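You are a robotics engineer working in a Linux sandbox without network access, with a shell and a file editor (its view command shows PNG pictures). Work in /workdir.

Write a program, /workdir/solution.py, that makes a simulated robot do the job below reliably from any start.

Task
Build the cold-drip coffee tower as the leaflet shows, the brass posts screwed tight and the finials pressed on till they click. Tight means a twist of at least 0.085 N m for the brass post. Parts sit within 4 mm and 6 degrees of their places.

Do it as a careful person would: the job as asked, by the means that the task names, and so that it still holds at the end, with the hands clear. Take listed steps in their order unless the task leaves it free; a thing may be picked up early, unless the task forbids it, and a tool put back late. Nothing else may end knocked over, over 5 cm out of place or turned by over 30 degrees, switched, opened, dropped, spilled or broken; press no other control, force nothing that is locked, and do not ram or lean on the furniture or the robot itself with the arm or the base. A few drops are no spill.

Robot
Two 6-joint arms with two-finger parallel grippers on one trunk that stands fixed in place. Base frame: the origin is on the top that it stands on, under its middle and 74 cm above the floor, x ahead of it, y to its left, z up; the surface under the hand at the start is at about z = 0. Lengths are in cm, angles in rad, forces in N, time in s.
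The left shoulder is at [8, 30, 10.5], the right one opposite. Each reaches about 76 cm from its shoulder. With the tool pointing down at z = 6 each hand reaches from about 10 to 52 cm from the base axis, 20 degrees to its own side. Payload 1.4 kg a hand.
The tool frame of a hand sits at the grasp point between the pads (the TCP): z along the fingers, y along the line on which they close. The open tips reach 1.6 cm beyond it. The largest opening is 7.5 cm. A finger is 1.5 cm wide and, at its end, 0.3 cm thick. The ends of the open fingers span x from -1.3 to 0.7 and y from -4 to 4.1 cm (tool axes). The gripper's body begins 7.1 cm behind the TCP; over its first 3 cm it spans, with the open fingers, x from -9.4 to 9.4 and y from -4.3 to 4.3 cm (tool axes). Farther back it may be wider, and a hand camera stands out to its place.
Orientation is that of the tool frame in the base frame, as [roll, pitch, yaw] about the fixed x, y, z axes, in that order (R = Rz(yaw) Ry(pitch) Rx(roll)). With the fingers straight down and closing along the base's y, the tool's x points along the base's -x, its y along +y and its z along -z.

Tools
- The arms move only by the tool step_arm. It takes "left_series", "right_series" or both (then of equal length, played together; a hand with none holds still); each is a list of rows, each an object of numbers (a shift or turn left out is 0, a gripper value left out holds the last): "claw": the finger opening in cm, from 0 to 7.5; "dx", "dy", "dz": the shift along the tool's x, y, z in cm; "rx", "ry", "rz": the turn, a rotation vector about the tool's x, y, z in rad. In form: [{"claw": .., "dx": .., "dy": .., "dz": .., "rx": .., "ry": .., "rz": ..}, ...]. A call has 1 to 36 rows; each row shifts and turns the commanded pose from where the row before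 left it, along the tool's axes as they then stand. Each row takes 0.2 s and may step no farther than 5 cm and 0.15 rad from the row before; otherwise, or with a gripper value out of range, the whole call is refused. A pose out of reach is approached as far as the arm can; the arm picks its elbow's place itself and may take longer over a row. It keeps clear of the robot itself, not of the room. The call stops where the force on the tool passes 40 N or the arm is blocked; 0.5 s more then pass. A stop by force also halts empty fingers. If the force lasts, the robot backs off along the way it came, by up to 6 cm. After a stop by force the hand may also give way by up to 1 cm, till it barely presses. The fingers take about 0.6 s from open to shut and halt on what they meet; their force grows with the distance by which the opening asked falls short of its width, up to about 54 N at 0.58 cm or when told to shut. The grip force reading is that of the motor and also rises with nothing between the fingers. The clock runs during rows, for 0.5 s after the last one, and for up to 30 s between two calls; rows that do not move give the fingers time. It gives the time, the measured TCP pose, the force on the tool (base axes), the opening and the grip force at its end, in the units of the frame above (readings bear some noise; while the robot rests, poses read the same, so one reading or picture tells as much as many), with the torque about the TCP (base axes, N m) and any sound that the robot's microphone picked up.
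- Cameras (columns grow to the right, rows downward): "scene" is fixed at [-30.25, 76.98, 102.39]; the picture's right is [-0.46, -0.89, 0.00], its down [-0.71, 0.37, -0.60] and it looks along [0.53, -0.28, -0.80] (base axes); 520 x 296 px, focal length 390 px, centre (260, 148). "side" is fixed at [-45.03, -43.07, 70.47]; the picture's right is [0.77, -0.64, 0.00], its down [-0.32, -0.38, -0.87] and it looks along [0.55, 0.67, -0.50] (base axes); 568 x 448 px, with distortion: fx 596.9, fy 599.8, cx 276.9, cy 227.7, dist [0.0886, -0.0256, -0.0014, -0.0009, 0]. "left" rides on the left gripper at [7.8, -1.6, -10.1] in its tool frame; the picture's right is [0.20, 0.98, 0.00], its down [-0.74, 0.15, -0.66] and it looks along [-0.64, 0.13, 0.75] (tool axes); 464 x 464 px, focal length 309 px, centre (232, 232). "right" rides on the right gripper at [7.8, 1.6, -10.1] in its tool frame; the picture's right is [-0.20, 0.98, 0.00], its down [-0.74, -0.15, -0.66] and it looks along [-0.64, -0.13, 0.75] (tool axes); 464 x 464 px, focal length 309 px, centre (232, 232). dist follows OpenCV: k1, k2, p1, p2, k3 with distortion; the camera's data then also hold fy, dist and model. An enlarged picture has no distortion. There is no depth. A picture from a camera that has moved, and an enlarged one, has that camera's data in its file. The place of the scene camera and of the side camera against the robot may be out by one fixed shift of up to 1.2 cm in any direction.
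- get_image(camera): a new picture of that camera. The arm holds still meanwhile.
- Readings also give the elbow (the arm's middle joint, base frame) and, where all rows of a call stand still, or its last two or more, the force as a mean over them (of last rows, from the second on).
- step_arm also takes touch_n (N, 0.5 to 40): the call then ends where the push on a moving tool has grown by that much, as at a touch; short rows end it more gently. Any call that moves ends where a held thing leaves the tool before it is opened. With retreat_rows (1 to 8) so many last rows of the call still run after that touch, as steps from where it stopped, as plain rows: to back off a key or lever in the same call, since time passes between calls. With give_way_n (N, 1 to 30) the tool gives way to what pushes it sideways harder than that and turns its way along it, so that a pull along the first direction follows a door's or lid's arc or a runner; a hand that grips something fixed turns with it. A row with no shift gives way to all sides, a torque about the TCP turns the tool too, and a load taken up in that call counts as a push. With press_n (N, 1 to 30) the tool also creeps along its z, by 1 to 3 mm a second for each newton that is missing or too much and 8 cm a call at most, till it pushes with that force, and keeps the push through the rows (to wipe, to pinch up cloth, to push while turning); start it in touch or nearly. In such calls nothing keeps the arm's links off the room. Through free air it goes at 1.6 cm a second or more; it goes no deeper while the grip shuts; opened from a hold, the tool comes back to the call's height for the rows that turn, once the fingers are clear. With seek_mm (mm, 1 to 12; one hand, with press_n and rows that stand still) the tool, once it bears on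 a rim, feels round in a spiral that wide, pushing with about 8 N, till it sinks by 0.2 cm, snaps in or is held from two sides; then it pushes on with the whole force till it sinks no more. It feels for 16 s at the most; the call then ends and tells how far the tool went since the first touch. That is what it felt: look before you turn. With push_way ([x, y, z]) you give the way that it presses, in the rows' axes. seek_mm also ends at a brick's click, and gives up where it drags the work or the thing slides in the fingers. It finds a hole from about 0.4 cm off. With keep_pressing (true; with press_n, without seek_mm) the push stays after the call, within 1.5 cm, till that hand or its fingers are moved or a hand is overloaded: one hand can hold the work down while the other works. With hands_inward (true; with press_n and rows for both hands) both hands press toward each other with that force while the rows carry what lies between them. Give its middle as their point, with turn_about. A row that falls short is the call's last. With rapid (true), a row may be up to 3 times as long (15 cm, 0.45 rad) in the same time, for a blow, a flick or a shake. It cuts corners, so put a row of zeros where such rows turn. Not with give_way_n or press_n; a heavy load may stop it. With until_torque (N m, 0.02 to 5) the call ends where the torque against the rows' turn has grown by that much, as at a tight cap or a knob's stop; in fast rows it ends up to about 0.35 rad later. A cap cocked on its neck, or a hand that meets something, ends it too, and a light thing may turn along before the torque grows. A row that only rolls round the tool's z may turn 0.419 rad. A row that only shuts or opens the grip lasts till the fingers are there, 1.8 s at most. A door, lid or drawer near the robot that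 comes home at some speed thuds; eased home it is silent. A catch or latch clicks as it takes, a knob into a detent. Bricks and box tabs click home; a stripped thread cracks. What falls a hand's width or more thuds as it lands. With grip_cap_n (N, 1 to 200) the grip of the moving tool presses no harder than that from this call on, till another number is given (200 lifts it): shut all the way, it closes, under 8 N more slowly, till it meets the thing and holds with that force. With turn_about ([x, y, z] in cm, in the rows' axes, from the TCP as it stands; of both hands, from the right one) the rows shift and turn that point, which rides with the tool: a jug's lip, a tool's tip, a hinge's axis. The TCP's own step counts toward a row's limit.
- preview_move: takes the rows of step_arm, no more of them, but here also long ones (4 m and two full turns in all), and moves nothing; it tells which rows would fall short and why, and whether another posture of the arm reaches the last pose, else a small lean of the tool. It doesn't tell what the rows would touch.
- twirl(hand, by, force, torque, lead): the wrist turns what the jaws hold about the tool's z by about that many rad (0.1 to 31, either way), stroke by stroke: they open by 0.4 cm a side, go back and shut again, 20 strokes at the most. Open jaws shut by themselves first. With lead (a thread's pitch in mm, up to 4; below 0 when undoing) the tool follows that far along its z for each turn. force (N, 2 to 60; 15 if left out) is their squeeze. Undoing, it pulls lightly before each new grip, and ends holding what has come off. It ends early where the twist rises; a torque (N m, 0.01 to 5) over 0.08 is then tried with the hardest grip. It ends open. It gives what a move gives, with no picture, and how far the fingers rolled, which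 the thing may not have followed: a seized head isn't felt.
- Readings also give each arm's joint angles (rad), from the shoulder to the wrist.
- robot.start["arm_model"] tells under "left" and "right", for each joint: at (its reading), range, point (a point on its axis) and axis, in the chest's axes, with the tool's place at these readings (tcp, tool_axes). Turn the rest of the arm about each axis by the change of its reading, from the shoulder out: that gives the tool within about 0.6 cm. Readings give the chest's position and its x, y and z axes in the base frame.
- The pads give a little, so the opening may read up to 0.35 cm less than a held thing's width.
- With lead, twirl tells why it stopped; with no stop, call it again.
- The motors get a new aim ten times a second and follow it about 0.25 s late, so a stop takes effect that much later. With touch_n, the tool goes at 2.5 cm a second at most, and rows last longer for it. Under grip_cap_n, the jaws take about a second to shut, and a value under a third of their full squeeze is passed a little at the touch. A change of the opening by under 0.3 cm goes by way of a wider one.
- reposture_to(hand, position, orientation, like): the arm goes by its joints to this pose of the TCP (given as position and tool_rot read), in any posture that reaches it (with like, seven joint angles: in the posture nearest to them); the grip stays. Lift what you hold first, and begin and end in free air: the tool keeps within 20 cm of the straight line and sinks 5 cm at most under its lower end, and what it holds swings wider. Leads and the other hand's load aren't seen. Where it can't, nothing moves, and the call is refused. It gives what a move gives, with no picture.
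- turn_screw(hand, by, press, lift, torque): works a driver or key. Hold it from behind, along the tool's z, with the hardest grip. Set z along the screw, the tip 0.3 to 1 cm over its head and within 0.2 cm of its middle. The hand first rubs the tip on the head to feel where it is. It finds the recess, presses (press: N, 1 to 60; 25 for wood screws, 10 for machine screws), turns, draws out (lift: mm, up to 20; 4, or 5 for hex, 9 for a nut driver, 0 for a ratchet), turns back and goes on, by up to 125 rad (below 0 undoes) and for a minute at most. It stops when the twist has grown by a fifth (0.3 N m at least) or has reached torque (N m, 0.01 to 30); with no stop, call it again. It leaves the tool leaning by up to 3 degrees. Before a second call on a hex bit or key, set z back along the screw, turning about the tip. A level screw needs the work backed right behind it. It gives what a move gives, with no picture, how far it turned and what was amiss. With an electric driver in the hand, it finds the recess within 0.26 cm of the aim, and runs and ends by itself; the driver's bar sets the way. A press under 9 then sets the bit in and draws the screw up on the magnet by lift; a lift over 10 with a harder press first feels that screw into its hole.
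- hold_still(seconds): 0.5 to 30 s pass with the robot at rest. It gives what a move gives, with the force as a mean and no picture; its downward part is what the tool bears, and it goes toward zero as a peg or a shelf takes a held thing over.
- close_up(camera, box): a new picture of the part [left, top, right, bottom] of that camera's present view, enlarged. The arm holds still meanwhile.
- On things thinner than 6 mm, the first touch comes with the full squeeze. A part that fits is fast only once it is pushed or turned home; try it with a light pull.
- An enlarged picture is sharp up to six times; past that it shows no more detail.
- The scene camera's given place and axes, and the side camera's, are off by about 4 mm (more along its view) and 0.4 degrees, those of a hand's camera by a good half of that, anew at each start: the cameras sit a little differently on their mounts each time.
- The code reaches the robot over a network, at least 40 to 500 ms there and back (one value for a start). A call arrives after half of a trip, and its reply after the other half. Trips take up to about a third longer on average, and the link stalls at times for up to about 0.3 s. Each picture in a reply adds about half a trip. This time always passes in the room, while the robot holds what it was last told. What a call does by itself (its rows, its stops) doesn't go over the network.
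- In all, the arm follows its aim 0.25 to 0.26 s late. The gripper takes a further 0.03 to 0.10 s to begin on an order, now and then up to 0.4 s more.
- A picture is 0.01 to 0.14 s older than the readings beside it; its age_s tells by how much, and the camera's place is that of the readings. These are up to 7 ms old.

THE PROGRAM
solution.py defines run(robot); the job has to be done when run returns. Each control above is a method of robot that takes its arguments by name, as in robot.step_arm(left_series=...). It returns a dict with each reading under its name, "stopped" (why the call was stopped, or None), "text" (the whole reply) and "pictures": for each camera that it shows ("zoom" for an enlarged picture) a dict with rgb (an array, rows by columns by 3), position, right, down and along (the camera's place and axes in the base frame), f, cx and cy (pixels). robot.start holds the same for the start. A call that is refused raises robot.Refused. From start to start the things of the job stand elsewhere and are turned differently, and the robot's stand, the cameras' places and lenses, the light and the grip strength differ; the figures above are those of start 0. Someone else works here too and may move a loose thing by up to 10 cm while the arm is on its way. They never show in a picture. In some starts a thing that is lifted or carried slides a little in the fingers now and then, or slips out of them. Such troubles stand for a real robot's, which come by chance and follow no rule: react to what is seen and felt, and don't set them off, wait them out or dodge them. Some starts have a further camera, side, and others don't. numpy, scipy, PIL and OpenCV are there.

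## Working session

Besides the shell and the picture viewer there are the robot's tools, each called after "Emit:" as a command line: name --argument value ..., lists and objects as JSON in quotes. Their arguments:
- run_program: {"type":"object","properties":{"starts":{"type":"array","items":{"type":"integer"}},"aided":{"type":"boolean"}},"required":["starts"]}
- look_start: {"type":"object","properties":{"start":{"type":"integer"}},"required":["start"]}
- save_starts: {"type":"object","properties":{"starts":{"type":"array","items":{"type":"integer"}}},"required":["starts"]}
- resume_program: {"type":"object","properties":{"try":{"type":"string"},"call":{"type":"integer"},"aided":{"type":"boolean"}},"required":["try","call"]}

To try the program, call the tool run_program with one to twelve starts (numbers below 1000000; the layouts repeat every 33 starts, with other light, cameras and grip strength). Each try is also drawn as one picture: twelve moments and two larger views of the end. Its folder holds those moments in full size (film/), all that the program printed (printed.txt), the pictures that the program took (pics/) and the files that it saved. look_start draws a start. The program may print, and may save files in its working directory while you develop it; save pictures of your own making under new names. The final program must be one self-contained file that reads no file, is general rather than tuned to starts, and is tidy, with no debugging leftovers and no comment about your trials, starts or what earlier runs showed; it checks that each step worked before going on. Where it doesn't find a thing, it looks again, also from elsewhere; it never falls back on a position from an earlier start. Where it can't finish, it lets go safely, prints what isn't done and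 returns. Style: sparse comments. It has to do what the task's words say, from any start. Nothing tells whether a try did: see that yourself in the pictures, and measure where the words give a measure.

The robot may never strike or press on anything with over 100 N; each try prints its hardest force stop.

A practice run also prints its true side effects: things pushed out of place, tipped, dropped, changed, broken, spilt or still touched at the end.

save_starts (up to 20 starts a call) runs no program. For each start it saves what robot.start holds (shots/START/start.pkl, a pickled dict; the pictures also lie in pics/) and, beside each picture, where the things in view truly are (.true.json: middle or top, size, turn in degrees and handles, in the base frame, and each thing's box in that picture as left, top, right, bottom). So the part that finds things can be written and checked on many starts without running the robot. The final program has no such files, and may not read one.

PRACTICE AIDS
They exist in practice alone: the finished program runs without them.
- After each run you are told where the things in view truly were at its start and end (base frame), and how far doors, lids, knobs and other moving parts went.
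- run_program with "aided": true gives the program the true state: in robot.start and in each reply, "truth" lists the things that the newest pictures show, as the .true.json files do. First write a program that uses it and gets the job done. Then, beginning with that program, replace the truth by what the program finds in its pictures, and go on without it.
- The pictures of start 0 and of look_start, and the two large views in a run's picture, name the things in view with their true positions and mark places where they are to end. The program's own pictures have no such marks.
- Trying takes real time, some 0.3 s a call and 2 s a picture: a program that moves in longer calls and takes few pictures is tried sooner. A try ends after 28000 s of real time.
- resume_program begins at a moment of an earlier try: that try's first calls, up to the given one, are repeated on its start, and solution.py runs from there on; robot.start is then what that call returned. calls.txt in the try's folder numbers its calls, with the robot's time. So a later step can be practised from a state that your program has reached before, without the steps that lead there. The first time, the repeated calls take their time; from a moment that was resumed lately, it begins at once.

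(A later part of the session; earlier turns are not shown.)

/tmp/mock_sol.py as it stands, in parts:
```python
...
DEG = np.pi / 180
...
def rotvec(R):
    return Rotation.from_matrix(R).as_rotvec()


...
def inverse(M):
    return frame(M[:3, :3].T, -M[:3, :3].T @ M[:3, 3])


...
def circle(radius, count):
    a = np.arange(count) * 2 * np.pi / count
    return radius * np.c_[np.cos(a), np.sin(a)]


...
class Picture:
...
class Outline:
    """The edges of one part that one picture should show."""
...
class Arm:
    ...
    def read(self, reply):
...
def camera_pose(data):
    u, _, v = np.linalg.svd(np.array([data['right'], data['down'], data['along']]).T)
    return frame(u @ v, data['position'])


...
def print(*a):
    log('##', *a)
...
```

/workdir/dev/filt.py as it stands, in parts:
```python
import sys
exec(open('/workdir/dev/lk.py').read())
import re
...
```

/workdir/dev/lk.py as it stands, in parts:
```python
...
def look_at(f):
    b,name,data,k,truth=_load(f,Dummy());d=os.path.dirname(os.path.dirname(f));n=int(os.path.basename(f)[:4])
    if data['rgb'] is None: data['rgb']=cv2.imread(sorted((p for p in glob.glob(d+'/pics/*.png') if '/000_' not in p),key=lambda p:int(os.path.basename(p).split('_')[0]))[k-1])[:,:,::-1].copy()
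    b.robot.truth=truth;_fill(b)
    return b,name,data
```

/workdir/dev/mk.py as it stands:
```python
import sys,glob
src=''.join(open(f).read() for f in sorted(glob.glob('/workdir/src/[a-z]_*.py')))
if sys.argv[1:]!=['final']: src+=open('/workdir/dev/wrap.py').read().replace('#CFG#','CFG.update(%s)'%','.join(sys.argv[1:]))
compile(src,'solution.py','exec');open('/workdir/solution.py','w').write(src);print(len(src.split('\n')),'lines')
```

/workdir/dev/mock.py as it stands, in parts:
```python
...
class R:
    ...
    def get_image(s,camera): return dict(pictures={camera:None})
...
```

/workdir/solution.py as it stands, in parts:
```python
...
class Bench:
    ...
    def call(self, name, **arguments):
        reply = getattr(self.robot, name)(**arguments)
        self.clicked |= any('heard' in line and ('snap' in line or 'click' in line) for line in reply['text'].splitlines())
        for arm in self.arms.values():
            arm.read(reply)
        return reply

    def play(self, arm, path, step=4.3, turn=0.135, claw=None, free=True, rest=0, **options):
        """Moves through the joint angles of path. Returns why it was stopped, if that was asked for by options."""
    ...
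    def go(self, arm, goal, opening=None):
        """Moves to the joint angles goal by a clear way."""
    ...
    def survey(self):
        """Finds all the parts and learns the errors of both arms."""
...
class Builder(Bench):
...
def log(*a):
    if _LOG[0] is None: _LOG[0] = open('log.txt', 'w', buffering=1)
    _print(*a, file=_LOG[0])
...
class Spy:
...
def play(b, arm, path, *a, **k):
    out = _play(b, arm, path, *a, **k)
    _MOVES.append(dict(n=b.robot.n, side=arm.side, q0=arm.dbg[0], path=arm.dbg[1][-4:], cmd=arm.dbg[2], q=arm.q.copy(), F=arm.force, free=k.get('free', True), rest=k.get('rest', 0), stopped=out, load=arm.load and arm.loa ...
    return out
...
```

```bash
cd /workdir; sed -n '/STEP 14/,/STEP 16/p' data/029/46/log.txt | cut -c1-330 | head -150
```

```text
STEP 14 finial call 512 t 938.6 cpu 76
 > carry Place(finial [10.86 43.33  0.01]) Place(finial [34.27 41.8  22.38])
 > plan Place(finial [10.86 43.33  0.01]) Place(finial [34.27 41.8  22.38])
 < plan [St(l finial h96 lean28 cost2.7 at [10.86 43.33  0.01]) .. St(l finial h29 lean28 cost2.1 at [34.27 41.8  22.38])]  cpu1.2
 > take St(l finial h96 lean28 cost2.7 at [10.86 43.33  0.01])
   513 t944 step l n17 claw 4.2  [10.34, 42.48, 11.64] F [0.1, 0.0, 1.5] Tz -0.07 w 4.24 0.0  
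   514 look left f309 cpu0.1 finiaL:0.79/100 valveL:0.74/100 
   515 t946 step l n7   [10.32, 42.55, 4.98] F [0.5, 1.0, 1.2] Tz -0.04 w 4.24 0.0  
   516 look left f309 cpu0.2 finiaL:0.84/100 valveL:0.71/76 
   517 t948 step l n5   [10.29, 42.55, 4.13] F [-0.1, 1.6, 0.8] Tz -0.08 w 4.24 0.1  left hand out of reach, approached as far as the arm can: row 2 (row 2: the arm would meet the robot's body; short by 0.9 cm and 0.0 rad)
   518 t949 step l n6   [10.24, 42.65, 4.2] F [-0.3, -1.7, -2.6] Tz -0.03 w 4.24 0.1  left hand out of reach, approached as far as the arm can: row 1 (row 1: the arm would meet the robot's body; short by 0.7 cm and 0.0 rad)
## the left arm was stopped: out of reach; trying again
 > carry Place(finial [10.86 43.35  0.01]) Place(finial [34.27 41.8  22.39])
 > plan Place(finial [10.86 43.35  0.01]) Place(finial [34.27 41.8  22.39])
 < plan [St(l finial h-6 lean28 cost2.9 at [10.86 43.35  0.01]) .. St(l finial h23 lean28 cost2.3 at [34.27 41.8  22.39])]  cpu0.9
 > take St(l finial h-6 lean28 cost2.9 at [10.86 43.35  0.01])
   519 t956 step l n24 claw 4.2  [9.87, 42.83, 11.68] F [1.2, 2.3, 2.2] Tz 0.04 w 4.24 0.0  
   520 look left f309 cpu0.3 baseB:0.89/67 deckB:0.74/31 collaB:0.84/23 beakeB:0.91/17 narroB:0.56/13 finiaL:0.80/100 finiaL:0.89/100 brassB:0.83/62 brassB:0.84/20 blackB:0.84/30 
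   521 t958 step l n7   [9.85, 43.02, 5.01] F [-0.7, 0.1, 0.8] Tz 0.05 w 4.24 0.1  
   522 look left f309 cpu0.3 baseB:0.84/53 collaB:0.85/8 beakeB:0.68/20 finiaL:0.86/100 finiaL:0.82/100 brassB:0.73/54 
   523 t960 step l n5   [9.86, 43.04, 4.97] F [-0.3, 0.8, 1.0] Tz 0.03 w 4.24 0.0  left hand out of reach, approached as far as the arm can: row 1 (row 1: the arm would meet the robot's body; short by 0.5 cm and 0.0 rad)
   524 t961 step l n6   [9.93, 43.11, 11.24] F [0.3, -0.1, -2.2] Tz 0.0 w 4.24 0.0  
## the left arm was stopped: out of reach; trying again
 > carry Place(finial [10.87 43.34  0.01]) Place(finial [34.27 41.76 22.41])
 > plan Place(finial [10.87 43.34  0.01]) Place(finial [34.27 41.76 22.41])
 < plan [St(l finial h18 lean34 cost3.2 at [40.62 24.77  0.01]) .. St(l finial h29 lean34 cost2.1 at [34.27 41.76 22.41])]  cpu0.9
 > take St(l finial h18 lean34 cost3.2 at [40.62 24.77  0.01])
   525 t968 step l n26 claw 4.2  [39.55, 24.66, 10.82] F [3.8, -1.6, 1.3] Tz 0.05 w 4.24 0.0  
   526 look left f309 cpu0.3 baseB:0.85/32 deckB:0.81/14 collaB:0.76/26 beakeB:0.95/18 narroB:0.71/19 finiaL:0.84/100 brassB:0.65/54 brassB:0.69/11 
   527 t971 step l n7   [39.94, 24.87, 4.88] F [0.7, -0.7, 2.2] Tz 0.0 w 4.24 0.0  
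   528 look left f309 cpu0.2 baseB:0.81/34 collaB:0.79/18 beakeB:0.92/21 narroB:0.46/5 finiaL:0.85/100 brassB:0.76/46 
   529 t973 step l n5   [40.02, 24.69, 2.1] F [0.7, -0.3, 1.5] Tz 0.01 w 4.24 0.0  
   530 t974 step l n1 claw 0.0 {'grip_cap_n': 200} [40.05, 24.69, 2.12] F [-0.4, 0.2, 1.2] Tz -0.01 w 1.68 59.2  
   531 t976 step l n7   [40.06, 24.72, 11.21] F [-0.2, 0.9, -2.4] Tz 0.06 w 1.68 59.1  
 > set_down St(l finial h23 lean34 cost2.0 at [34.23 41.78 22.41])
   532 t981 step l n20   [33.15, 41.63, 27.64] F [-2.4, -1.3, -1.7] Tz 0.05 w 1.68 59.1  
   533 look left f309 cpu0.3 deckB:0.90/60 finiaB:0.85/100 finiaH:0.89/62 blackB:0.91/16 blackB:0.68/24 
      held est-true [ 0.44  0.09 -0.02] tilt est 0.7 true 1 true [33.6, 41.7, 26.7]
   534 t982 step l n1   [33.18, 41.54, 26.89] F [2.4, -0.1, 2.9] Tz -0.02 w 1.68 59.3  
   535 t984 step l n4   [33.29, 41.53, 26.1] F [1.5, 1.1, 2.7] Tz -0.04 w 1.68 59.2  
   536 look left f772 cpu0.3 deckB:0.84/26 finiaH:0.80/64 blackB:0.77/16 
      held est-true [ 0.46 -0.01  0.04] tilt est 0.9 true 0 true [33.7, 41.8, 25.1]
 < line_up None off [-0.05  0.01  1.64] h 1.64 tilt 0.9 cpu0.3
   537 t986 step l n4   [33.36, 41.4, 25.75] F [2.9, 2.3, 3.3] Tz -0.05 w 1.68 59.2  
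   538 t987 step l n4   [33.35, 41.5, 25.42] F [2.2, 0.4, 1.6] Tz -0.02 w 1.68 58.6  
   539 t989 step l n4   [33.3, 41.49, 25.11] F [1.3, 1.8, 2.1] Tz 0.01 w 1.68 58.3  
   540 t990 step l n4   [33.32, 41.45, 24.66] F [1.6, 0.2, 2.5] Tz -0.02 w 1.68 58.8  
   541 t991 step l n2   [33.42, 41.62, 24.61] F [2.5, -0.8, 4.6] Tz 0.06 w 1.68 59.1  
 < lower  off [0.16 0.03 0.15] h 0.18 tilt 0.6 cpu0.0
 > press_home left
   542 t993 step l n5   [33.27, 41.51, 24.36] F [-1.0, -0.6, 9.5] Tz -0.02 w 1.68 59.1  heard: snap
   543 t994 step l n2   [33.32, 41.52, 24.5] F [-2.9, -0.3, -3.0] Tz -0.07 w 1.68 59.3  
   544 t995 step l n1 claw 3.2  [33.3, 41.53, 24.5] F [0.9, 0.5, 0.2] Tz -0.05 w 3.19 0.1  
   545 t996 step l n4   [33.49, 41.44, 27.84] F [-2.0, -1.2, -3.1] Tz -0.01 w 3.19 0.0  
STEP 15 finial call 545 t 996.3 cpu 82
 > carry Place(finial [10.86 43.35  0.01]) Place(finial [34.08 32.18 22.37])
 > plan Place(finial [10.86 43.35  0.01]) Place(finial [34.08 32.18 22.37])
 < plan [St(l finial h138 lean34 cost3.1 at [10.86 43.35  0.01]) .. St(l finial h29 lean34 cost1.9 at [34.08 32.18 22.37])]  cpu0.5
 > take St(l finial h138 lean34 cost3.1 at [10.86 43.35  0.01])
   546 t1003 step l n24 claw 4.2  [10.79, 42.63, 11.6] F [-0.2, -0.2, 0.6] Tz -0.03 w 4.19 0.0  
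   547 look left f309 cpu0.1 finiaL:0.82/100 
   548 t1005 step l n7   [10.75, 42.79, 5.17] F [-0.6, -0.1, 1.1] Tz 0.0 w 4.19 0.0  
   549 look left f309 cpu0.1 finiaL:0.87/100 
   550 t1007 step l n5   [10.67, 42.84, 3.29] F [0.5, 0.0, 1.3] Tz -0.03 w 4.19 0.2  left hand out of reach, approached as far as the arm can: row 3 (row 3: the arm would meet the robot's body; short by 0.6 cm and 0.0 rad)
   551 t1009 step l n7   [10.89, 42.83, 11.63] F [-1.6, -0.5, -2.4] Tz -0.01 w 4.19 0.1  
## the left arm was stopped: out of reach; trying again
 > carry Place(finial [10.86 43.34  0.01]) Place(finial [34.08 32.18 22.37])
 > plan Place(finial [10.86 43.34  0.01]) Place(finial [34.08 32.18 22.37])
 < plan [St(l finial h132 lean28 cost3.2 at [10.86 43.34  0.01]) .. St(l finial h17 lean28 cost2.6 at [34.08 32.18 22.37])]  cpu0.5
 > take St(l finial h132 lean28 cost3.2 at [10.86 43.34  0.01])
   552 t1011 step l n4 claw 4.2  [10.5, 42.62, 11.6] F [1.9, 0.2, 1.9] Tz -0.03 w 4.19 0.0  
   553 look left f309 cpu0.1 finiaL:0.81/100 
   554 t1013 step l n7   [10.51, 42.64, 5.12] F [-0.1, 0.0, 2.3] Tz 0.03 w 4.19 0.1  
   555 look left f309 cpu0.1 finiaL:0.85/100 
   556 t1015 step l n5   [10.56, 42.61, 4.52] F [0.6, 1.5, 1.3] Tz -0.01 w 4.19 0.1  left hand out of reach, approached as far as the arm can: row 2 (row 2: the arm would meet the robot's body; short by 1.2 cm and 0.0 rad)
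   557 t1016 step l n6   [10.7, 42.63, 11.48] F [-2.1, -0.6, -2.1] Tz -0.02 w 4.19 0.1  
## the left arm was stopped: out of reach; trying again
 > carry Place(finial [10.86 43.35  0.01]) Place(finial [34.08 32.19 22.37])
 > plan Place(finial [10.86 43.35  0.01]) Place(finial [34.08 32.19 22.37])
 < plan [St(l finial h96 lean16 cost2.2 at [10.86 43.35  0.01]) .. St(l finial h-85 lean16 cost2.7 at [11.6 -7.2  0. ])]  cpu3.9
 > take St(l finial h96 lean16 cost2.2 at [10.86 43.35  0.01])
   558 t1024 step l n14 claw 4.2  [10.13, 42.67, 11.51] F [0.9, -0.1, 0.3] Tz 0.05 w 4.19 0.1  
   559 look left f309 cpu0.1 finiaL:0.80/100 valveL:0.78/100 
   560 t1027 step l n7   [10.05, 42.81, 5.09] F [1.1, 0.3, 1.8] Tz 0.03 w 4.19 0.0  
   561 look left f309 cpu0.1 finiaL:0.81/100 valveL:0.68/52 
   562 t1029 step l n5   [10.2, 42.79, 2.82] F [0.2, -0.3, 1.4] Tz -0.04 w 4.19 0.2  
   563 t1030 step l n2   [10.2, 42.79, 2.81] F [0.0, 0.0, 1.3] Tz -0.04 w 4.19 0.1  left hand out of reach, approached as far as the arm can: row 1 (row 1: the arm would meet the robot's body; short by 0.3 cm and 0.017 rad)
   564 t1032 step l n7   [10.31, 42.83, 11.4] F [-1.1, 0.8, -1.3] Tz -0.04 w 4.19 0.0  
## the left arm was stopped: out of reach; trying again
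 > carry Place(finial [10.86 43.36  0.01]) Place(finial [34.08 32.19 22.37])
 > plan Place(finial [10.86 43.36  0.01]) Place(finial [34.08 32.19 22.37])
 < plan [St(l finial h18 lean0 cost2.3 at [10.86 43.36  0.01]) .. St(l finial h-97 lean0 cost2.8 at [11.6 -7.2  0. ])]  cpu3.8
 > take St(l finial h18 lean0 cost2.3 at [10.86 43.36  0.01])
   565 t1042 step l n24 claw 4.2  [10.17, 42.97, 11.54] F [-0.4, 0.3, 1.5] Tz 0.03 w 4.19 0.0  
   566 look left f309 cpu0.2 baseB:0.90/26 beakeB:0.95/10 finiaL:0.85/100 brassB:0.80/12 
   567 t1044 step l n7   [10.04, 43.19, 4.95] F [0.2, -0.8, 1.5] Tz 0.01 w 4.19 0.0  
   568 look left f309 cpu0.2 baseB:0.89/7 finiaL:0.87/100 
   569 t1046 step l n5   [10.12, 43.09, 2.22] F [-1.4, -0.2, 1.8] Tz -0.01 w 4.19 0.1  
   570 t1047 step l n1 claw 0.0 {'grip_cap_n': 200} [10.09, 43.1, 2.21] F [0.2, 0.0, 2.9] Tz 0.0 w 1.67 59.0  
   571 t1049 step l n7   [10.22, 43.0, 11.42] F [-0.9, -0.2, -1.8] Tz 0.03 w 1.67 59.0  
 > set_down St(l finial h-91 lean-0 cost2.9 at [11.6 -7.2  0. ])
   572 t1052 step l n26   [21.66, 36.48, 19.83] F [0.8, 0.4, 1.8] Tz 0.0 w 0.0 45.9 stopped in row 10 (left hand): the held thing left the tool; the commanded pose is now the measured one heard: thud | stopped in row 10 (left hand): the held thing left the tool; the commanded pose is now the measured one
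 > lose Part(finial [22.77 36.45 18.04] tilt 19.8)
## the finial slipped out of the fingers; trying again
 > peek   
   573 t1054 step l n6   [15.47, 48.3, 12.55] F [1.0, -0.2, 1.7] Tz 0.02 w 0.0 45.7  
   574 look left f309 cpu1.2 baseB:0.88/75 deckB:0.77/44 collaB:0.81/53 beakeB:0.91/40 narroB:0.76/24 brassB:0.82/61 brassB:0.87/50 blackB:0.85/17 valveL:0.68/30 MISSING finial
 > peek   
   575 t1060 step r n16   [24.26, 1.13, 14.86] F [-1.0, -2.3, -0.5] Tz -0.04 w 7.51 0.0  
   576 look right f309 cpu1.2 baseB:0.86/44 deckB:0.84/25 lidL:0.85/45 beakeB:0.80/10 wideL:0.69/52 brassB:0.67/40 brassB:0.54/17 valveL:0.66/100 
 > peek   None 60 [-0.2   0.92 -0.34]
   577 t1066 step l n19   [17.48, 42.48, 13.56] F [1.3, 1.3, 0.8] Tz -0.03 w 0.0 45.2  
   578 look left f309 cpu0.9 baseB:0.79/15 finiaL:0.31/100 
 > peek   None 60 [-0.32  0.24 -0.92]
   579 t1069 step r n7   [10.08, 4.35, 20.08] F [1.1, -0.2, -2.1] Tz -0.02 w 7.51 0.1  
   580 look right f309 cpu0.2 wideL:0.68/100 finiaL:0.79/100 
 > carry Place(finial [11.97 41.93  0.9 ]) Place(finial [34.06 32.21 22.37])
 > plan Place(finial [11.97 41.93  0.9 ]) Place(finial [34.06 32.21 22.37])
 < plan [St(l finial h5 lean70 cost2.6 at [11.97 41.93  0.9 ]) tilt90 .. St(l finial h107 lean70 cost2.5 at [11.6  60.    0.38]) tilt25]  cpu6.9
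 > take St(l finial h5 lean70 cost2.6 at [11.97 41.93  0.9 ]) tilt90
   581 t1082 step l n24 claw 4.2  [12.79, 41.76, 11.7] F [-0.5, 0.8, 1.6] Tz 0.0 w 4.18 0.0  
   582 look left f309 cpu0.2 finiaL:0.76/100 
   583 t1084 step l n8   [12.73, 41.98, 4.72] F [-0.3, -0.8, 2.1] Tz 0.06 w 4.18 0.0  
   584 look left f309 cpu0.2 finiaL:0.81/100 
   585 t1086 step l n5   [12.83, 41.96, 2.38] F [-0.5, 0.7, 1.7] Tz 0.02 w 4.18 0.0  
   586 t1088 step l n1 claw 0.0 {'grip_cap_n': 200} [12.84, 41.95, 2.31] F [-0.3, 0.4, 1.6] Tz 0.05 w 1.65 58.8  
   587 t1090 step l n7   [12.99, 41.97, 11.53] F [0.2, 0.7, -2.1] Tz -0.03 w 1.65 59.6  
 > set_down St(l finial h95 lean70 cost2.1 at [11.6  60.    0.38]) tilt25
   588 t1093 step r n13   [19.18, -7.31, 29.02] F [-0.3, 1.0, 2.4] Tz 0.03 w 7.51 0.0  
   589 t1098 step l n19   [11.09, 58.62, 11.46] F [-0.8, 2.6, 0.8] Tz -0.05 w 1.65 59.4  
   590 look left f309 cpu0.2 finiaH:0.82/62 valveL:0.81/87 
      held est-true [-22.1   18.28 -13.18] tilt est 26.3 true 0 true [33.7, 41.8, 23.6]
   591 t1100 step l n6   [10.84, 58.96, 4.85] F [1.3, -0.4, 1.4] Tz 0.08 w 1.65 59.4  
   592 t1102 step l n5   [10.82, 59.13, 3.21] F [-0.5, -0.5, 2.5] Tz -0.03 w 1.65 59.4  
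   593 look left f772 cpu0.2 finiaH:0.89/64 
      held est-true [-22.18  18.57 -21.45] tilt est 26.0 true 0 true [33.7, 41.8, 23.6]
 < line_up None off [-0.04 -0.11  0.78] h 0.78 tilt 26.0 cpu0.2
   594 t1104 step l n4   [11.04, 59.16, 2.8] F [-0.8, 0.4, 2.4] Tz -0.04 w 1.65 59.0  
   595 t1105 step l n4   [10.94, 59.18, 2.46] F [0.1, -0.3, 2.3] Tz -0.03 w 1.65 59.4  
   596 t1106 step l n2   [10.96, 59.53, 2.4] F [-0.1, 0.9, 3.3] Tz -0.05 w 1.65 59.0  
 < lower  off [ 0.12  0.34 -0.01] h -0.00 tilt 24.0 cpu0.0
   597 t1108 step l n1 claw 4.2  [11.01, 59.56, 2.43] F [0.7, 1.1, -0.1] Tz 0.02 w 4.18 0.0  
   598 t1110 step l n7   [11.32, 59.61, 11.76] F [-1.3, -0.4, -3.2] Tz -0.03 w 4.18 0.1  
 > carry Place(finial [11.6 60.   0. ]) Place(finial [34.05 32.21 22.37])
 > plan Place(finial [11.6 60.   0. ]) Place(finial [34.05 32.21 22.37])
 < plan [St(l finial h90 lean40 cost2.5 at [11.6 60.   0. ]) .. St(l finial h-1 lean40 cost2.0 at [34.05 32.21 22.37])]  cpu0.9
 > take St(l finial h90 lean40 cost2.5 at [11.6 60.   0. ])
   599 t1112 step l n4 claw 4.2  [10.87, 59.11, 11.64] F [-0.2, -2.7, -2.4] Tz 0.05 w 4.18 0.1  
   600 look left f309 cpu0.1 finiaL:0.73/56 valveL:0.81/100 
   601 t1114 step l n7   [10.94, 59.12, 5.19] F [0.3, -0.7, 1.2] Tz 0.0 w 4.18 0.1  
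```

```bash
cd /workdir; sed -n '/STEP 6 /,/STEP 7 /p' data/029/34/log.txt | cut -c1-210 | grep -v "held est" | head -90
```

```text
STEP 6 narrow call 302 t 612.8 cpu 46
 > carry Place(narrow [56.79  0.22  0.03]) Place(narrow [36.26 16.94 11.07])
 > plan Place(narrow [56.79  0.22  0.03]) Place(narrow [36.26 16.94 11.07])
 < plan [St(l narrow h-30 lean40 cost1.4 at [56.79  0.22  0.03]) .. St(l narrow h-18 lean40 cost0.4 at [36.26 16.94 11.07])]  cpu0.4
 > take St(l narrow h-30 lean40 cost1.4 at [56.79  0.22  0.03])
   303 t617 step l n8 claw 7.2  [56.52, 1.84, 12.42] F [1.5, -1.4, -2.0] Tz 0.03 w 7.23 0.1  
   304 look left WARY
   305 look left f309 cpu0.3 narroL:0.02/73 
 > lose Part(narrow [56.79  0.22  0.03] tilt 0.4)
   306 t619 step l n3   [56.68, 1.74, 14.03] F [-5.4, 2.4, -1.5] Tz 0.02 w 7.23 0.0  
## the narrow is not where it was; trying again
 > peek   
   307 t622 step r n12   [31.23, -8.53, 19.8] F [0.8, -0.2, 1.7] Tz 0.0 w 7.52 0.0  
   308 look right f309 cpu0.7 baseB:0.93/40 deckB:0.91/37 collaB:0.94/14 lidL:0.86/100 beakeB:0.97/18 spreaL:0.77/60 finiaL:0.91/100 brassB:0.87/61 brassB:0.85/46 
 > peek   None 60 [ 0.84  0.32 -0.45]
   309 t626 step r n8   [35.74, -23.28, 18.76] F [-2.9, 0.4, -0.5] Tz 0.0 w 7.52 0.1  
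   310 look right f309 cpu0.2 baseB:0.97/20 lidL:0.88/64 narroL:0.74/100 spreaL:0.85/100 finiaL:0.93/100 
 > carry Place(narrow [56.83  0.23  0.02]) Place(narrow [36.26 16.93 11.07])
 > plan Place(narrow [56.83  0.23  0.02]) Place(narrow [36.26 16.93 11.07])
 < plan [St(l narrow h-30 lean40 cost1.4 at [56.83  0.23  0.02]) .. St(l narrow h-30 lean40 cost0.5 at [36.26 16.93 11.07])]  cpu0.4
 > take St(l narrow h-30 lean40 cost1.4 at [56.83  0.23  0.02])
   311 t627 step l n1 claw 7.2  [56.91, 1.66, 13.33] F [1.0, -0.6, 0.5] Tz 0.06 w 7.23 0.0  
   312 look left WARY
   313 look left f309 cpu0.2 narroL:0.11/68 
## the narrow is not where it was; trying again
 > carry Place(narrow [56.83  0.23  0.02]) Place(narrow [36.26 16.93 11.07])
 > plan Place(narrow [56.83  0.23  0.02]) Place(narrow [36.26 16.93 11.07])
 < plan [St(l narrow h-36 lean40 cost1.6 at [56.83  0.23  0.02]) .. St(l narrow h-18 lean40 cost0.5 at [36.26 16.93 11.07])]  cpu0.4
 > take St(l narrow h-36 lean40 cost1.6 at [56.83  0.23  0.02])
   314 t630 step l n3 claw 7.2  [56.86, 1.78, 14.02] F [-5.8, 2.1, -2.6] Tz 0.03 w 7.23 0.0  
   315 look left WARY
   316 look left f309 cpu0.1 narroL:0.08/44 
 > lose Part(narrow [56.83  0.23  0.02] tilt 0.1)
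## the narrow is not where it was; trying again
 > peek   
   317 t633 step r n7   [29.62, -6.19, 18.07] F [2.0, 0.8, 1.8] Tz 0.05 w 7.52 0.1  
   318 look right f309 cpu0.6 baseB:0.94/54 deckB:0.92/24 collaB:0.96/15 lidL:0.85/100 beakeB:0.92/35 spreaL:0.87/25 finiaL:0.89/100 brassB:0.74/17 brassB:0.81/77 brassB:0.72/26 
 > peek   None 60 [ 0.84  0.28 -0.47]
   319 t636 step r n7   [33.26, -24.24, 19.15] F [2.1, 2.2, 1.7] Tz -0.09 w 7.52 0.0  
   320 look right f309 cpu0.2 baseB:0.93/48 deckB:0.97/6 collaB:0.64/11 lidL:0.87/54 beakeB:0.83/18 narroL:0.76/100 spreaL:0.80/100 brassB:0.90/44 
 > carry Place(narrow [56.84  0.25  0.02]) Place(narrow [36.26 16.93 11.08])
 > plan Place(narrow [56.84  0.25  0.02]) Place(narrow [36.26 16.93 11.08])
 < plan [St(l narrow h-12 lean45 cost1.6 at [56.84  0.25  0.02]) .. St(l narrow h-54 lean45 cost0.6 at [36.26 16.93 11.08])]  cpu0.4
 > take St(l narrow h-12 lean45 cost1.6 at [56.84  0.25  0.02])
   321 t639 step l n6 claw 7.2  [56.58, 1.36, 13.11] F [4.4, -2.9, 1.2] Tz -0.03 w 7.23 0.1  
   322 look left WARY
   323 look left f309 cpu0.2 narroL:0.75/67 
   324 t641 step l n7   [56.7, 1.07, 7.86] F [-5.7, 3.9, -1.7] Tz -0.07 w 7.23 0.1  
   325 look left WARY
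   326 look left f309 cpu0.3 narroL:0.06/93 
 > lose Part(narrow [56.8   0.21 -0.01] tilt 0.6)
   327 t644 step l n5   [56.79, 1.22, 12.71] F [1.6, -0.5, -1.8] Tz -0.03 w 7.23 0.1  
## the narrow is not where it was; trying again
 > peek   
   328 t645 step r n4   [35.4, -18.0, 23.05] F [-2.1, -1.6, -3.3] Tz 0.04 w 7.52 0.1  
   329 look right f309 cpu0.7 baseB:0.92/64 deckB:0.92/46 deckL:0.77/18 collaB:0.96/14 lidL:0.85/100 beakeB:0.94/20 spreaL:0.89/100 finiaL:0.94/100 brassB:0.80/38 brassB:0.87/77 brassB:0.61/27 
 > peek   None 60 [ 0.62  0.57 -0.54]
   330 t648 step r n6   [30.39, -8.17, 14.93] F [2.8, 2.4, 1.9] Tz 0.05 w 7.52 0.1  
   331 look right f309 cpu0.3 baseB:0.94/38 deckB:0.91/10 collaB:0.82/20 lidL:0.85/100 beakeB:0.93/28 narroL:0.70/100 spreaL:0.91/21 finiaL:0.92/100 brassB:0.87/66 brassB:0.71/11 
 > carry Place(narrow [56.87  0.22  0.01]) Place(narrow [36.28 16.93 11.08])
 > plan Place(narrow [56.87  0.22  0.01]) Place(narrow [36.28 16.93 11.08])
 < plan [St(l narrow h-36 lean45 cost1.6 at [56.87  0.22  0.01]) .. St(l narrow h-48 lean45 cost0.6 at [36.28 16.93 11.08])]  cpu0.4
 > take St(l narrow h-36 lean45 cost1.6 at [56.87  0.22  0.01])
   332 t651 step r n7   [26.33, -24.59, 21.04] F [0.2, 0.0, -1.9] Tz -0.04 w 7.52 0.1  
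   333 t653 step l n6 claw 7.2  [56.77, 1.73, 12.71] F [-0.7, 0.8, -2.5] Tz 0.02 w 7.23 0.1  
   334 look left WARY
   335 look left f309 cpu0.2 narroL:0.60/71 
   336 t656 step l n7   [56.7, 1.44, 8.29] F [-5.9, 3.1, -0.3] Tz 0.04 w 7.23 0.1  
   337 t656 step l n2   [56.97, 1.22, 8.42] F [-6.8, 3.8, -1.2] Tz -0.03 w 7.23 0.0  
   338 look left f309 cpu0.2 narroL:0.71/88 
   339 t659 step l n6   [56.93, 1.15, 4.33] F [-0.2, -0.2, 1.5] Tz 0.0 w 7.23 0.2  
   340 t661 step l n1 claw 0.0 {'grip_cap_n': 25} [57.09, 1.07, 4.19] F [-6.8, 4.4, 0.5] Tz 0.04 w 4.72 22.5  
   341 t663 step l n7   [57.28, 1.3, 13.09] F [5.9, -2.9, 1.9] Tz 0.01 w 4.72 22.3  
 > set_down St(l narrow h-48 lean45 cost0.7 at [36.29 16.92 11.08])
   342 t666 step l n9   [36.32, 17.83, 20.01] F [-0.6, 0.0, -2.6] Tz 0.04 w 4.66 25.4  
   343 look left WARY
   344 look left f309 cpu0.7 deckB:0.95/50 collaB:0.98/10 narroH:0.83/80 spreaL:0.87/100 finiaL:0.90/50 brassB:0.85/17 brassB:0.91/18 
## the narrow has to be set down in another way; trying again
 > put_aside left
 > set_down St(l narrow h42 lean7 cost0.3 at [11.6 50.4  0. ])
   345 t672 step l n19   [13.57, 48.27, 15.13] F [0.9, 2.8, 0.4] Tz -0.04 w 4.66 25.6  
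   346 look left f309 cpu0.6 deckL:0.94/49 narroH:0.75/86 blackL:0.96/56 valveL:0.87/100 
   347 t674 step l n6   [13.43, 48.48, 8.62] F [-0.9, -0.1, 0.4] Tz 0.04 w 4.66 25.6  
   348 t676 step l n5   [13.5, 48.49, 6.75] F [-0.6, -0.4, 0.5] Tz -0.03 w 4.66 25.5  
   349 look left f764 cpu0.5 narroH:0.70/62 
 < line_up None off [0.05 0.12 0.74] h 0.74 tilt 0.3 cpu0.6
   350 t678 step l n4   [13.61, 48.42, 6.41] F [-1.1, 0.2, 1.4] Tz -0.06 w 4.66 25.2  
   351 t679 step l n4   [13.44, 48.51, 6.08] F [0.7, -1.2, 0.6] Tz 0.05 w 4.66 25.7  
   352 t681 step l n4   [13.52, 48.44, 5.94] F [0.2, 2.2, 12.5] Tz 0.04 w 4.66 25.6  
 < lower  off [ 0.    0.06 -0.09] h 0.10 tilt 0.2 cpu0.0
```

```bash
cd /workdir; grep -h -B3 -A1 "out of reach," data/029/{34,44,48}/log.txt | cut -c1-300; cat src/e_plan.py
```

```text
   587 look left f309 cpu0.1 finiaL:0.86/100 
   588 t1018 step l n7   [13.5, 37.54, 5.12] F [-0.3, -0.1, 1.0] Tz 0.01 w 4.25 0.0  
   589 look left f309 cpu0.1 finiaL:0.91/100 
   590 t1020 step l n5   [13.65, 37.91, 3.83] F [2.0, -0.2, 3.4] Tz 0.0 w 4.26 0.1  left hand out of reach, approached as far as the arm can: row 2 (row 2: the arm would meet the robot's body; short by 0.5 cm and 0.0 rad)
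   591 t1021 step l n6   [13.6, 37.71, 11.44] F [-1.2, -0.6, -1.7] Tz 0.0 w 4.24 0.1  
--
   211 t510 step r n1 claw 0.0 {'grip_cap_n': 25} [51.92, -18.2, 8.7] F [-4.3, -1.9, -2.2] Tz 0.01 w 5.45 21.6  
   212 t512 step r n7   [52.0, -17.93, 18.08] F [-6.9, -3.1, -5.5] Tz 0.08 w 5.45 21.5  
 > set_down St(r beaker h0 lean10 cost1.8 at [ 36.51 -13.13   1.26])
   213 t515 step r n15   [36.29, -11.15, 24.64] F [3.2, 2.6, 1.0] Tz 0.05 w 5.45 21.4  right hand out of reach, approached as far as the arm can: row 14 (row 14: joint 4 at its end (1 is at the shoulder); short by 0.4 cm and 0.017 rad)
## the right arm was stopped: out of reach; trying again
--
   335 t788 step l n1 claw 3.5  [37.64, 15.27, 21.14] F [1.9, 0.0, 2.2] Tz -0.02 w 3.46 0.0  
   336 t793 step l n20 claw 3.5  [2.34, 16.95, 13.41] F [0.2, -0.9, 2.0] Tz 0.07 w 3.46 0.1  
   337 look left f309 cpu0.2 lidL:0.77/83 wideL:0.71/50 filteL:0.76/64 
   338 t796 step l n8   [2.26, 16.75, 7.01] F [1.8, -0.2, 1.8] Tz 0.02 w 3.46 0.0  left hand out of reach, approached as far as the arm can: row 6 (row 6: the arm would meet the robot's body; short by 0.5 cm and 0.0 rad)
   339 t798 step l n6   [2.3, 16.63, 13.49] F [0.8, 0.0, -1.5] Tz 0.01 w 3.46 0.0  


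# ---------------------------------------------------------------- keeping clear

def surface(kind):
    rings = []
    for x, y, z0, z1, r0, r1, bore, _ in SHAPES[kind]:
        wall = [(r0 + (r1 - r0) * u, z0 + (z1 - z0) * u) for u in np.linspace(0, 1, int(z1 - z0 + 1.9))]
        top = [(r, z1) for r in np.arange(bore, r1 - 0.2, 1.3)]
        rings += [np.c_[[x, y] + circle(r, n), np.full(n, z)] for r, z in wall + top for n in [int(6 * r + 5)]]
    return np.vstack(rings)


def hull_of(kind):
    return Block([(*p, z) for s in SHAPES[kind] for z in s[2:4] for p in s[:2] + circle(s[4] * 1.02, 16)])


SURFACE, HULL = {kind: surface(kind) for kind in SHAPES}, {kind: hull_of(kind) for kind in SHAPES}
PLATES = np.array([(x, y * s, 0.5) for x in range(2, 10) for y in range(20, 41) for s in (1, -1)], float)
MAST_BALLS = np.array([(*p, z, 0.9) for r, z in ((4.7, 1), (4.7, 2.5), (4.7, 4), (3.6, 6), (2.6, 8)) for p in circle(r, 22)]
                      + [(*p, 3.0) for p in np.linspace((1, 0, 8), (-16, 0, 55), 40)] + [(*p, 2.5) for p in MAST[2].samples])
PROBES = np.array([(0, 0, 8), (9, 0, -11), (-9, 0, -7), (0, 7, 0), (0, -7, 0)], float)
FOLDED = np.array([0, -0.15, -0.85, 1.25, 0, 0])
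PARKS = [np.array([swing, *fold, 0, 0]) for swing in np.arange(-105, 106, 15) * DEG
         for fold in (FOLDED[1:4], (-0.2, -0.2, 1.4), (-0.3, 0.15, 1.4), (-0.6, 0.2, 1.3))]
ROOMY, FAR, CRUISE = 1.8, 5.0, 7.4


def robot_points(blocks):
    return np.vstack([apply(M, block.samples) for block, M in blocks])


class Space:
    """What one arm has to keep clear of: the things, the table, the rest of the robot and the fence."""

    def __init__(self, arm, things, robot, fence, spare, daring):
        self.arm, self.side, self.spare = arm, arm.side, spare
        self.fence, self.girth = fence - (0, 0, daring), 5 - 0.25 * daring
        self.points = np.vstack([things, robot, MAST_BALLS[:, :3]])
        self.radii = np.r_[np.zeros(len(things)), np.full(len(robot), 2.0), MAST_BALLS[:, 3]]
        self.squares = (self.points ** 2).sum(1)
        self.stand, self.offsets = arm.errors(links(arm.side, arm.q))
        self.to_arm = inverse(self.stand)

    def frames(self, q):
        return [self.stand @ M for M in links(self.side, q + self.offsets)]

    def aim(self, M):
        q = joints_for(self.side, self.to_arm @ M)
        return None if q is None or leeway(q - self.offsets) < self.spare else q - self.offsets

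    def body(self, q):
        """Points on the moving pieces of the arm."""
        pieces = arm_blocks(self.side, self.frames(q), OPEN)
        return robot_points(pieces[:-4] + pieces[-3:])

    def rooms(self, q, width, load=None, ground=0.0):
        """How far the arm and its load, a (kind, pose in the tool's frame), are from things, fence and ground."""
        frames = self.frames(q)
        pieces = arm_blocks(self.side, frames, width)
        hand = pieces[:-4] + ([(HULL[load[0]], frames[6] @ load[1])] if load else [])
        pieces, least = hand + pieces[-3:], FAR
        corners = [apply(M, block.corners) for block, M in pieces]
        beyond = (np.vstack(corners)[:, :2] @ self.fence[:, :2].T + self.fence[:, 2]).max()
        own = np.vstack([self.arm.foot - np.outer(range(-2, 10, 2), UP), apply(frames[1], np.outer(range(4, 28, 3), UP))])
        centres = np.array([M[:3, :3] @ block.centre + M[:3, 3] for block, M in pieces])
        squares = self.squares - 2 * centres @ self.points.T + (centres ** 2).sum(1)[:, None]
        for k, (block, M) in enumerate(pieces):
            near = np.flatnonzero(squares[k] < (block.radius + least + 3) ** 2)
            if len(near):
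                least = min(least, (block.distance((self.points[near] - M[:3, 3]) @ M[:3, :3]) - self.radii[near]).min())
            if k < len(hand):
                least = min(least, block.distance((own - M[:3, 3]) @ M[:3, :3]).min() - self.girth)
        return np.array([least, 6.5 - beyond, np.vstack(corners[:-3] + corners[-1:])[:, 2].min() - ground])

    def clearance(self, *posture):
        return self.rooms(*posture).min()

    def column(self, M, pivot, heights, plumb):
        """Tool poses and joint angles straight up from M. Above plumb the tool may lean about pivot to stay in reach."""
        way, lean = [], 0.0
        for height in heights:
            while (q := self.aim(pose := raised(about(pivot, -lean * M[:3, 1]) @ M, height))) is None:
                lean += 3 * DEG
                if height <= plumb or lean > 40 * DEG:
                    return None
            way.append((pose, q))
        return way

    def route(self, goal, width, load=None, ground=0.0):
        """A clear path from where the arm stands, as a list of joint angles, or None."""
        def probes(q):
            return apply(links(self.side, q)[6], PROBES)

        def gap(a, b):
            return norm(a - b, axis=-1).max(-1)

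        def spare(q):
            if leeway(q) < min(leeway(start) - 0.02, 0) or any(travel(q, bad) < berth for bad, berth in refused):
                return -1
            needed = np.full(3, ROOMY)
            for rooms, p in ends:
                away = gap(probes(q), p)
                needed = np.minimum(needed, np.maximum(rooms + 0.15 * away, np.minimum(rooms + (0.6 * away, 0, 0), 0.4)) - 0.3)
            return (self.rooms(q, width, load, ground) - needed).min()

        def free(a, b):
            length = sum(itertools.starmap(gap, itertools.pairwise(probes(q) for q in np.linspace(a, b, 5)))) + 1e-6
            if length > 8 and spare((a + b) / 2) < 0:
                return False
            u = 0.5 / length
            while u < 1:
                room = spare(a + u * (b - a))
                if room < 0:
                    return False
                u += (room + 0.9) / length
            return True

        def shortened(path):
            for i, j in sorted(itertools.combinations(range(len(path)), 2), key=lambda pair: pair[0] - pair[1]):
                if j > i + 1 and free(path[i], path[j]):
                    return shortened(path[:i + 1] + path[j:])
            return path

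        start = self.arm.q
        refused = [(bad, min(0.2, 0.8 * travel(start, bad), 0.8 * travel(goal, bad))) for bad in self.arm.refused]
        ends = [(self.rooms(q, width, load, ground), probes(q)) for q in (start, goal)]
        if ends[1][0][0] < 0:
            return None
        if free(start, goal):
            return [start, goal]
        rng, trees = np.random.default_rng(0), [[[start]], [[goal]]]
        for turn in range(700):
            tree, other = trees[turn % 2], trees[1 - turn % 2]
            stem = tree[rng.integers(len(tree))] if turn % 3 else [start + rng.random() * (goal - start)]
            q = self.near(stem[-1], rng, 3 + 14 * rng.random())
            if q is None or spare(q) < 0.2:
                continue
            stem = min(tree, key=lambda path: travel(path[-1], q))
            if free(stem[-1], q):
                tree.append(stem + [q])
                link = min(other, key=lambda path: travel(path[-1], q))
                if free(q, link[-1]):
                    path = tree[-1] + link[::-1]
                    return shortened(path[::-1] if turn % 2 else path)
        return None

    def near(self, q, rng, distance):
        """A random pose near that of q, mostly higher up and nearer to the foot."""
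        M = self.frames(q)[6]
        inward = unit((self.arm.foot - M[:3, 3]) * [1, 1, 0])
        shift = distance * (0.55 * rng.normal(size=3) + 0.6 * UP + 0.3 * inward)
        M = at(shift) @ about(M[:3, 3], UP * rng.normal() * distance * 0.025) @ M
        way = self.column(about(M[:3, 3], M[:3, 1] * rng.normal() * distance * 0.015) @ M, M[:3, 3], [0], -1)
        return way and way[0][1]


def leeway(q):
    """How far the joints are from their limits, from a stretched arm and from postures where two axes fall in line."""
    pitch = q[1] + q[2]
    wrist = 2 + UPPER_ARM * np.sin(q[1]) + FOREARM @ (np.cos(pitch), 0, np.sin(pitch)) + WRIST * np.cos(pitch + q[3])
    return min(slack(q), (wrist - 5.8) / 20, 1.41 - abs(q[4]), 0.7 * (q[2] + 1.23))


def travel(a, b):
    return norm((a - b) * [1.3, 1.3, 1, 0.7, 0.6, 0.5])


def paced(side, path, step, turn):
    """Joint angles, one for each row, at most step cm and turn rad apart and slower where a leg begins and ends.

    Each leg of the path is given by its end or by all of its points."""
    rows, last = [], path[0]
    for leg in path[1:]:
        leg = np.vstack([last, leg]) if np.ndim(leg) == 2 else np.linspace(last, leg, 9)
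        poses = [links(side, q)[6] for q in leg]
        steps = [max(norm(B[:3, 3] - A[:3, 3]) / step, norm(rotvec(A[:3, :3].T @ B[:3, :3])) / turn, 1e-6)
                 for A, B in itertools.pairwise(poses)]
        total = sum(steps)
        shares = np.r_[0.5, np.ones(int(total)), 0.5, 0.2] if total > 0.6 else np.ones(1)
        marks = np.cumsum(shares) / shares.sum() * total
        rows += list(np.array([np.interp(marks, np.r_[0, np.cumsum(steps)], angles) for angles in leg.T]).T)
        last = leg[-1]
    return rows
```

```bash
cd /workdir; export OMP_NUM_THREADS=1; cat > /tmp/a.py <<'E'
exec(open('/workdir/dev/lk.py').read())
ims=[]
for n in (304,305,312,313,315,316,322,323,325,326,334,335):
    b,name,data=look_at('/workdir/data/029/34/looks/%04d.pkl'%n);a=b.arms[name]
    D=inverse(a.reading@b.cameras[name].local)@camera_pose(data)
    print(n,'cam diff',D[:3,3],rotvec(D[:3,:3])/DEG,'age',data.get('age_s'),'q',a.q/DEG,a.force)
    im=np.ascontiguousarray(data['rgb'][:,:,::-1]);p=[p for p in b.parts if p.kind=='narrow'][0]
    l=Outline(Picture(b.cameras[name],data),p,[],[])
    for x,y in l.uv: cv2.circle(im,(int(x),int(y)),1,(0,0,255),-1)
    cv2.putText(im,str(n),(5,20),0,0.7,(0,255,255),2);ims.append(cv2.resize(im,(340,340)))
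cv2.imwrite('/workdir/my/w34.png',np.vstack([np.hstack(ims[i:i+4]) for i in (0,4,8)]))
E
python /tmp/a.py
```

```text
304 cam diff [ 0.05  0.02 -0.03] [-0.03 -0.11  0.16] age 0.026 q [-28.83  56.46 -64.59  62.49  -1.62   2.27] [ 1.5 -1.4 -2. ]
305 cam diff [ 0.02  0.09 -0.06] [-0.03 -0.16  0.22] age 0.035 q [-28.83  56.46 -64.59  62.49  -1.62   2.27] [ 1.5 -1.4 -2. ]
312 cam diff [ 0.08 -0.24 -0.04] [0.67 0.09 0.1 ] age 0.041 q [-28.81  54.89 -62.81  60.17  -1.7    2.42] [ 1.  -0.6  0.5]
313 cam diff [ 0.13 -0.29 -0.5 ] [2.06 0.3  0.23] age 0.034 q [-28.81  54.89 -62.81  60.17  -1.7    2.42] [ 1.  -0.6  0.5]
315 cam diff [ 0.08 -0.07  0.09] [-0.16 -0.19  0.05] age 0.046 q [-27.61  46.56 -47.17  49.28  -6.9    7.36] [-5.8  2.1 -2.6]
316 cam diff [ 0.13 -0.37 -0.05] [ 0.78 -0.19  0.02] age 0.046 q [-27.61  46.56 -47.17  49.28  -6.9    7.36] [-5.8  2.1 -2.6]
322 cam diff [ 0.04 -0.06  0.03] [0.02 0.11 0.06] age 0.044 q [-32.19  55.43 -63.24  60.93  12.67 -12.63] [ 4.4 -2.9  1.2]
323 cam diff [-0.01 -0.06  0.04] [0.01 0.25 0.02] age 0.037 q [-32.19  55.43 -63.24  60.93  12.67 -12.63] [ 4.4 -2.9  1.2]
325 cam diff [ 0.01 -0.05  0.03] [-0.05 -0.06  0.02] age 0.03 q [-32.49  49.27 -39.18  42.31  13.19 -13.  ] [-5.7  3.9 -1.7]
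326 cam diff [-0.   -0.05  0.03] [-0.05 -0.06  0.01] age 0.053 q [-32.49  49.27 -39.18  42.31  13.19 -13.  ] [-5.7  3.9 -1.7]
334 cam diff [ 0.13 -0.05  0.01] [ 0.01 -0.2   0.05] age 0.033 q [-27.79  52.25 -56.29  56.37  -6.41   6.97] [-0.7  0.8 -2.5]
335 cam diff [0.1  0.08 0.06] [-0.31 -0.41  0.07] age 0.026 q [-27.79  52.25 -56.29  56.37  -6.41   6.97] [-0.7  0.8 -2.5]
```

View /workdir/my/w34.png

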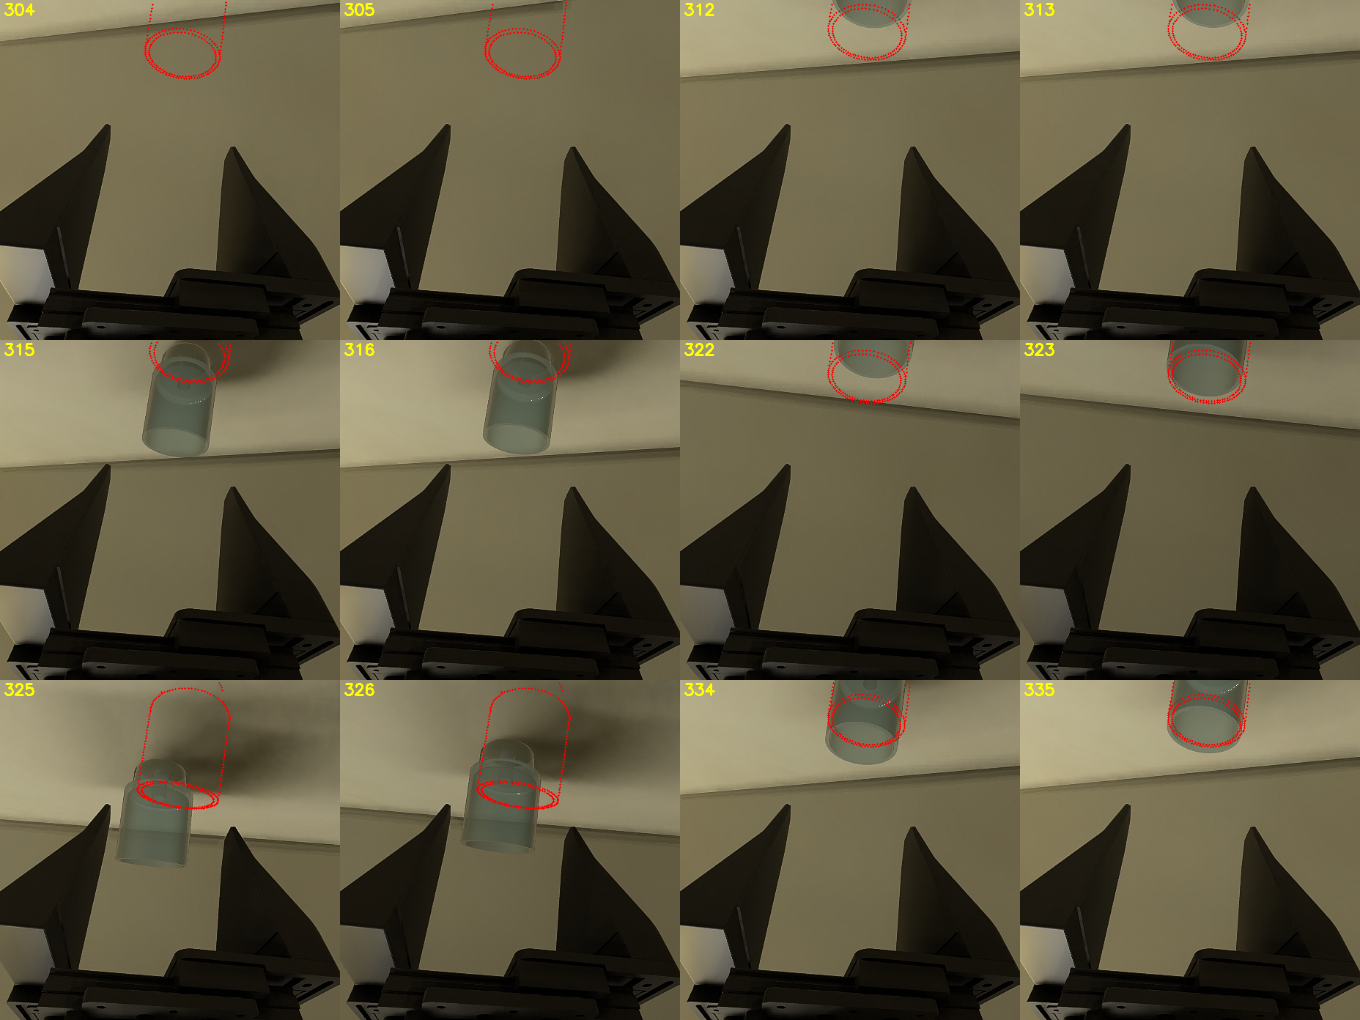

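```bash
cd /workdir; python dev/mk.py views=False >/dev/null; cat >> solution.py <<'E'

def run(robot):
    spy = Spy(robot); b = Builder(spy); b.survey(); arm = b.arms['left']
    p = [p for p in b.parts if p.kind == 'narrow'][0]; out = []
    def shot(tag):
        r = robot.get_image(camera='left'); d = r['pictures']['left']
        D = inverse(arm.reading @ b.cameras['left'].local) @ camera_pose(d)
        log(tag, r.get('time_s'), 'cam diff', D[:3, 3], rotvec(D[:3, :3]) / DEG, d.get('age_s'), [k for k in r if k not in ('pictures',)][:6] if not out else '')
        im = np.ascontiguousarray(d['rgb'][:, :, ::-1])
        for x, y in Outline(Picture(b.cameras['left'], d), p, [], []).uv: cv2.circle(im, (int(x), int(y)), 1, (0, 0, 255), -1)
        cv2.putText(im, tag, (130, 200), 0, 0.8, (0, 255, 255), 2); out.append(cv2.resize(im[:232, 116:348], (150, 150)))
    for q in ((-28.83, 56.46, -64.59, 62.49, -1.62, 2.27), (-27.61, 46.56, -47.17, 49.28, -6.9, 7.36), (-32.49, 49.27, -39.18, 42.31, 13.19, -13)):
        b.play(arm, [np.array(q) * DEG]) if out else b.go(arm, np.array(q) * DEG)
        for k in range(10): shot('a%d' % k)
        for k in range(10):
            r = b.call('hold_still', seconds=0.5 if k < 6 else 3); shot('t%.1f' % r['time_s'])
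    cv2.imwrite('probe.png', np.vstack([np.hstack(out[i:i + 10]) for i in range(0, len(out), 10)]))
E
```

```text
(no output)
```

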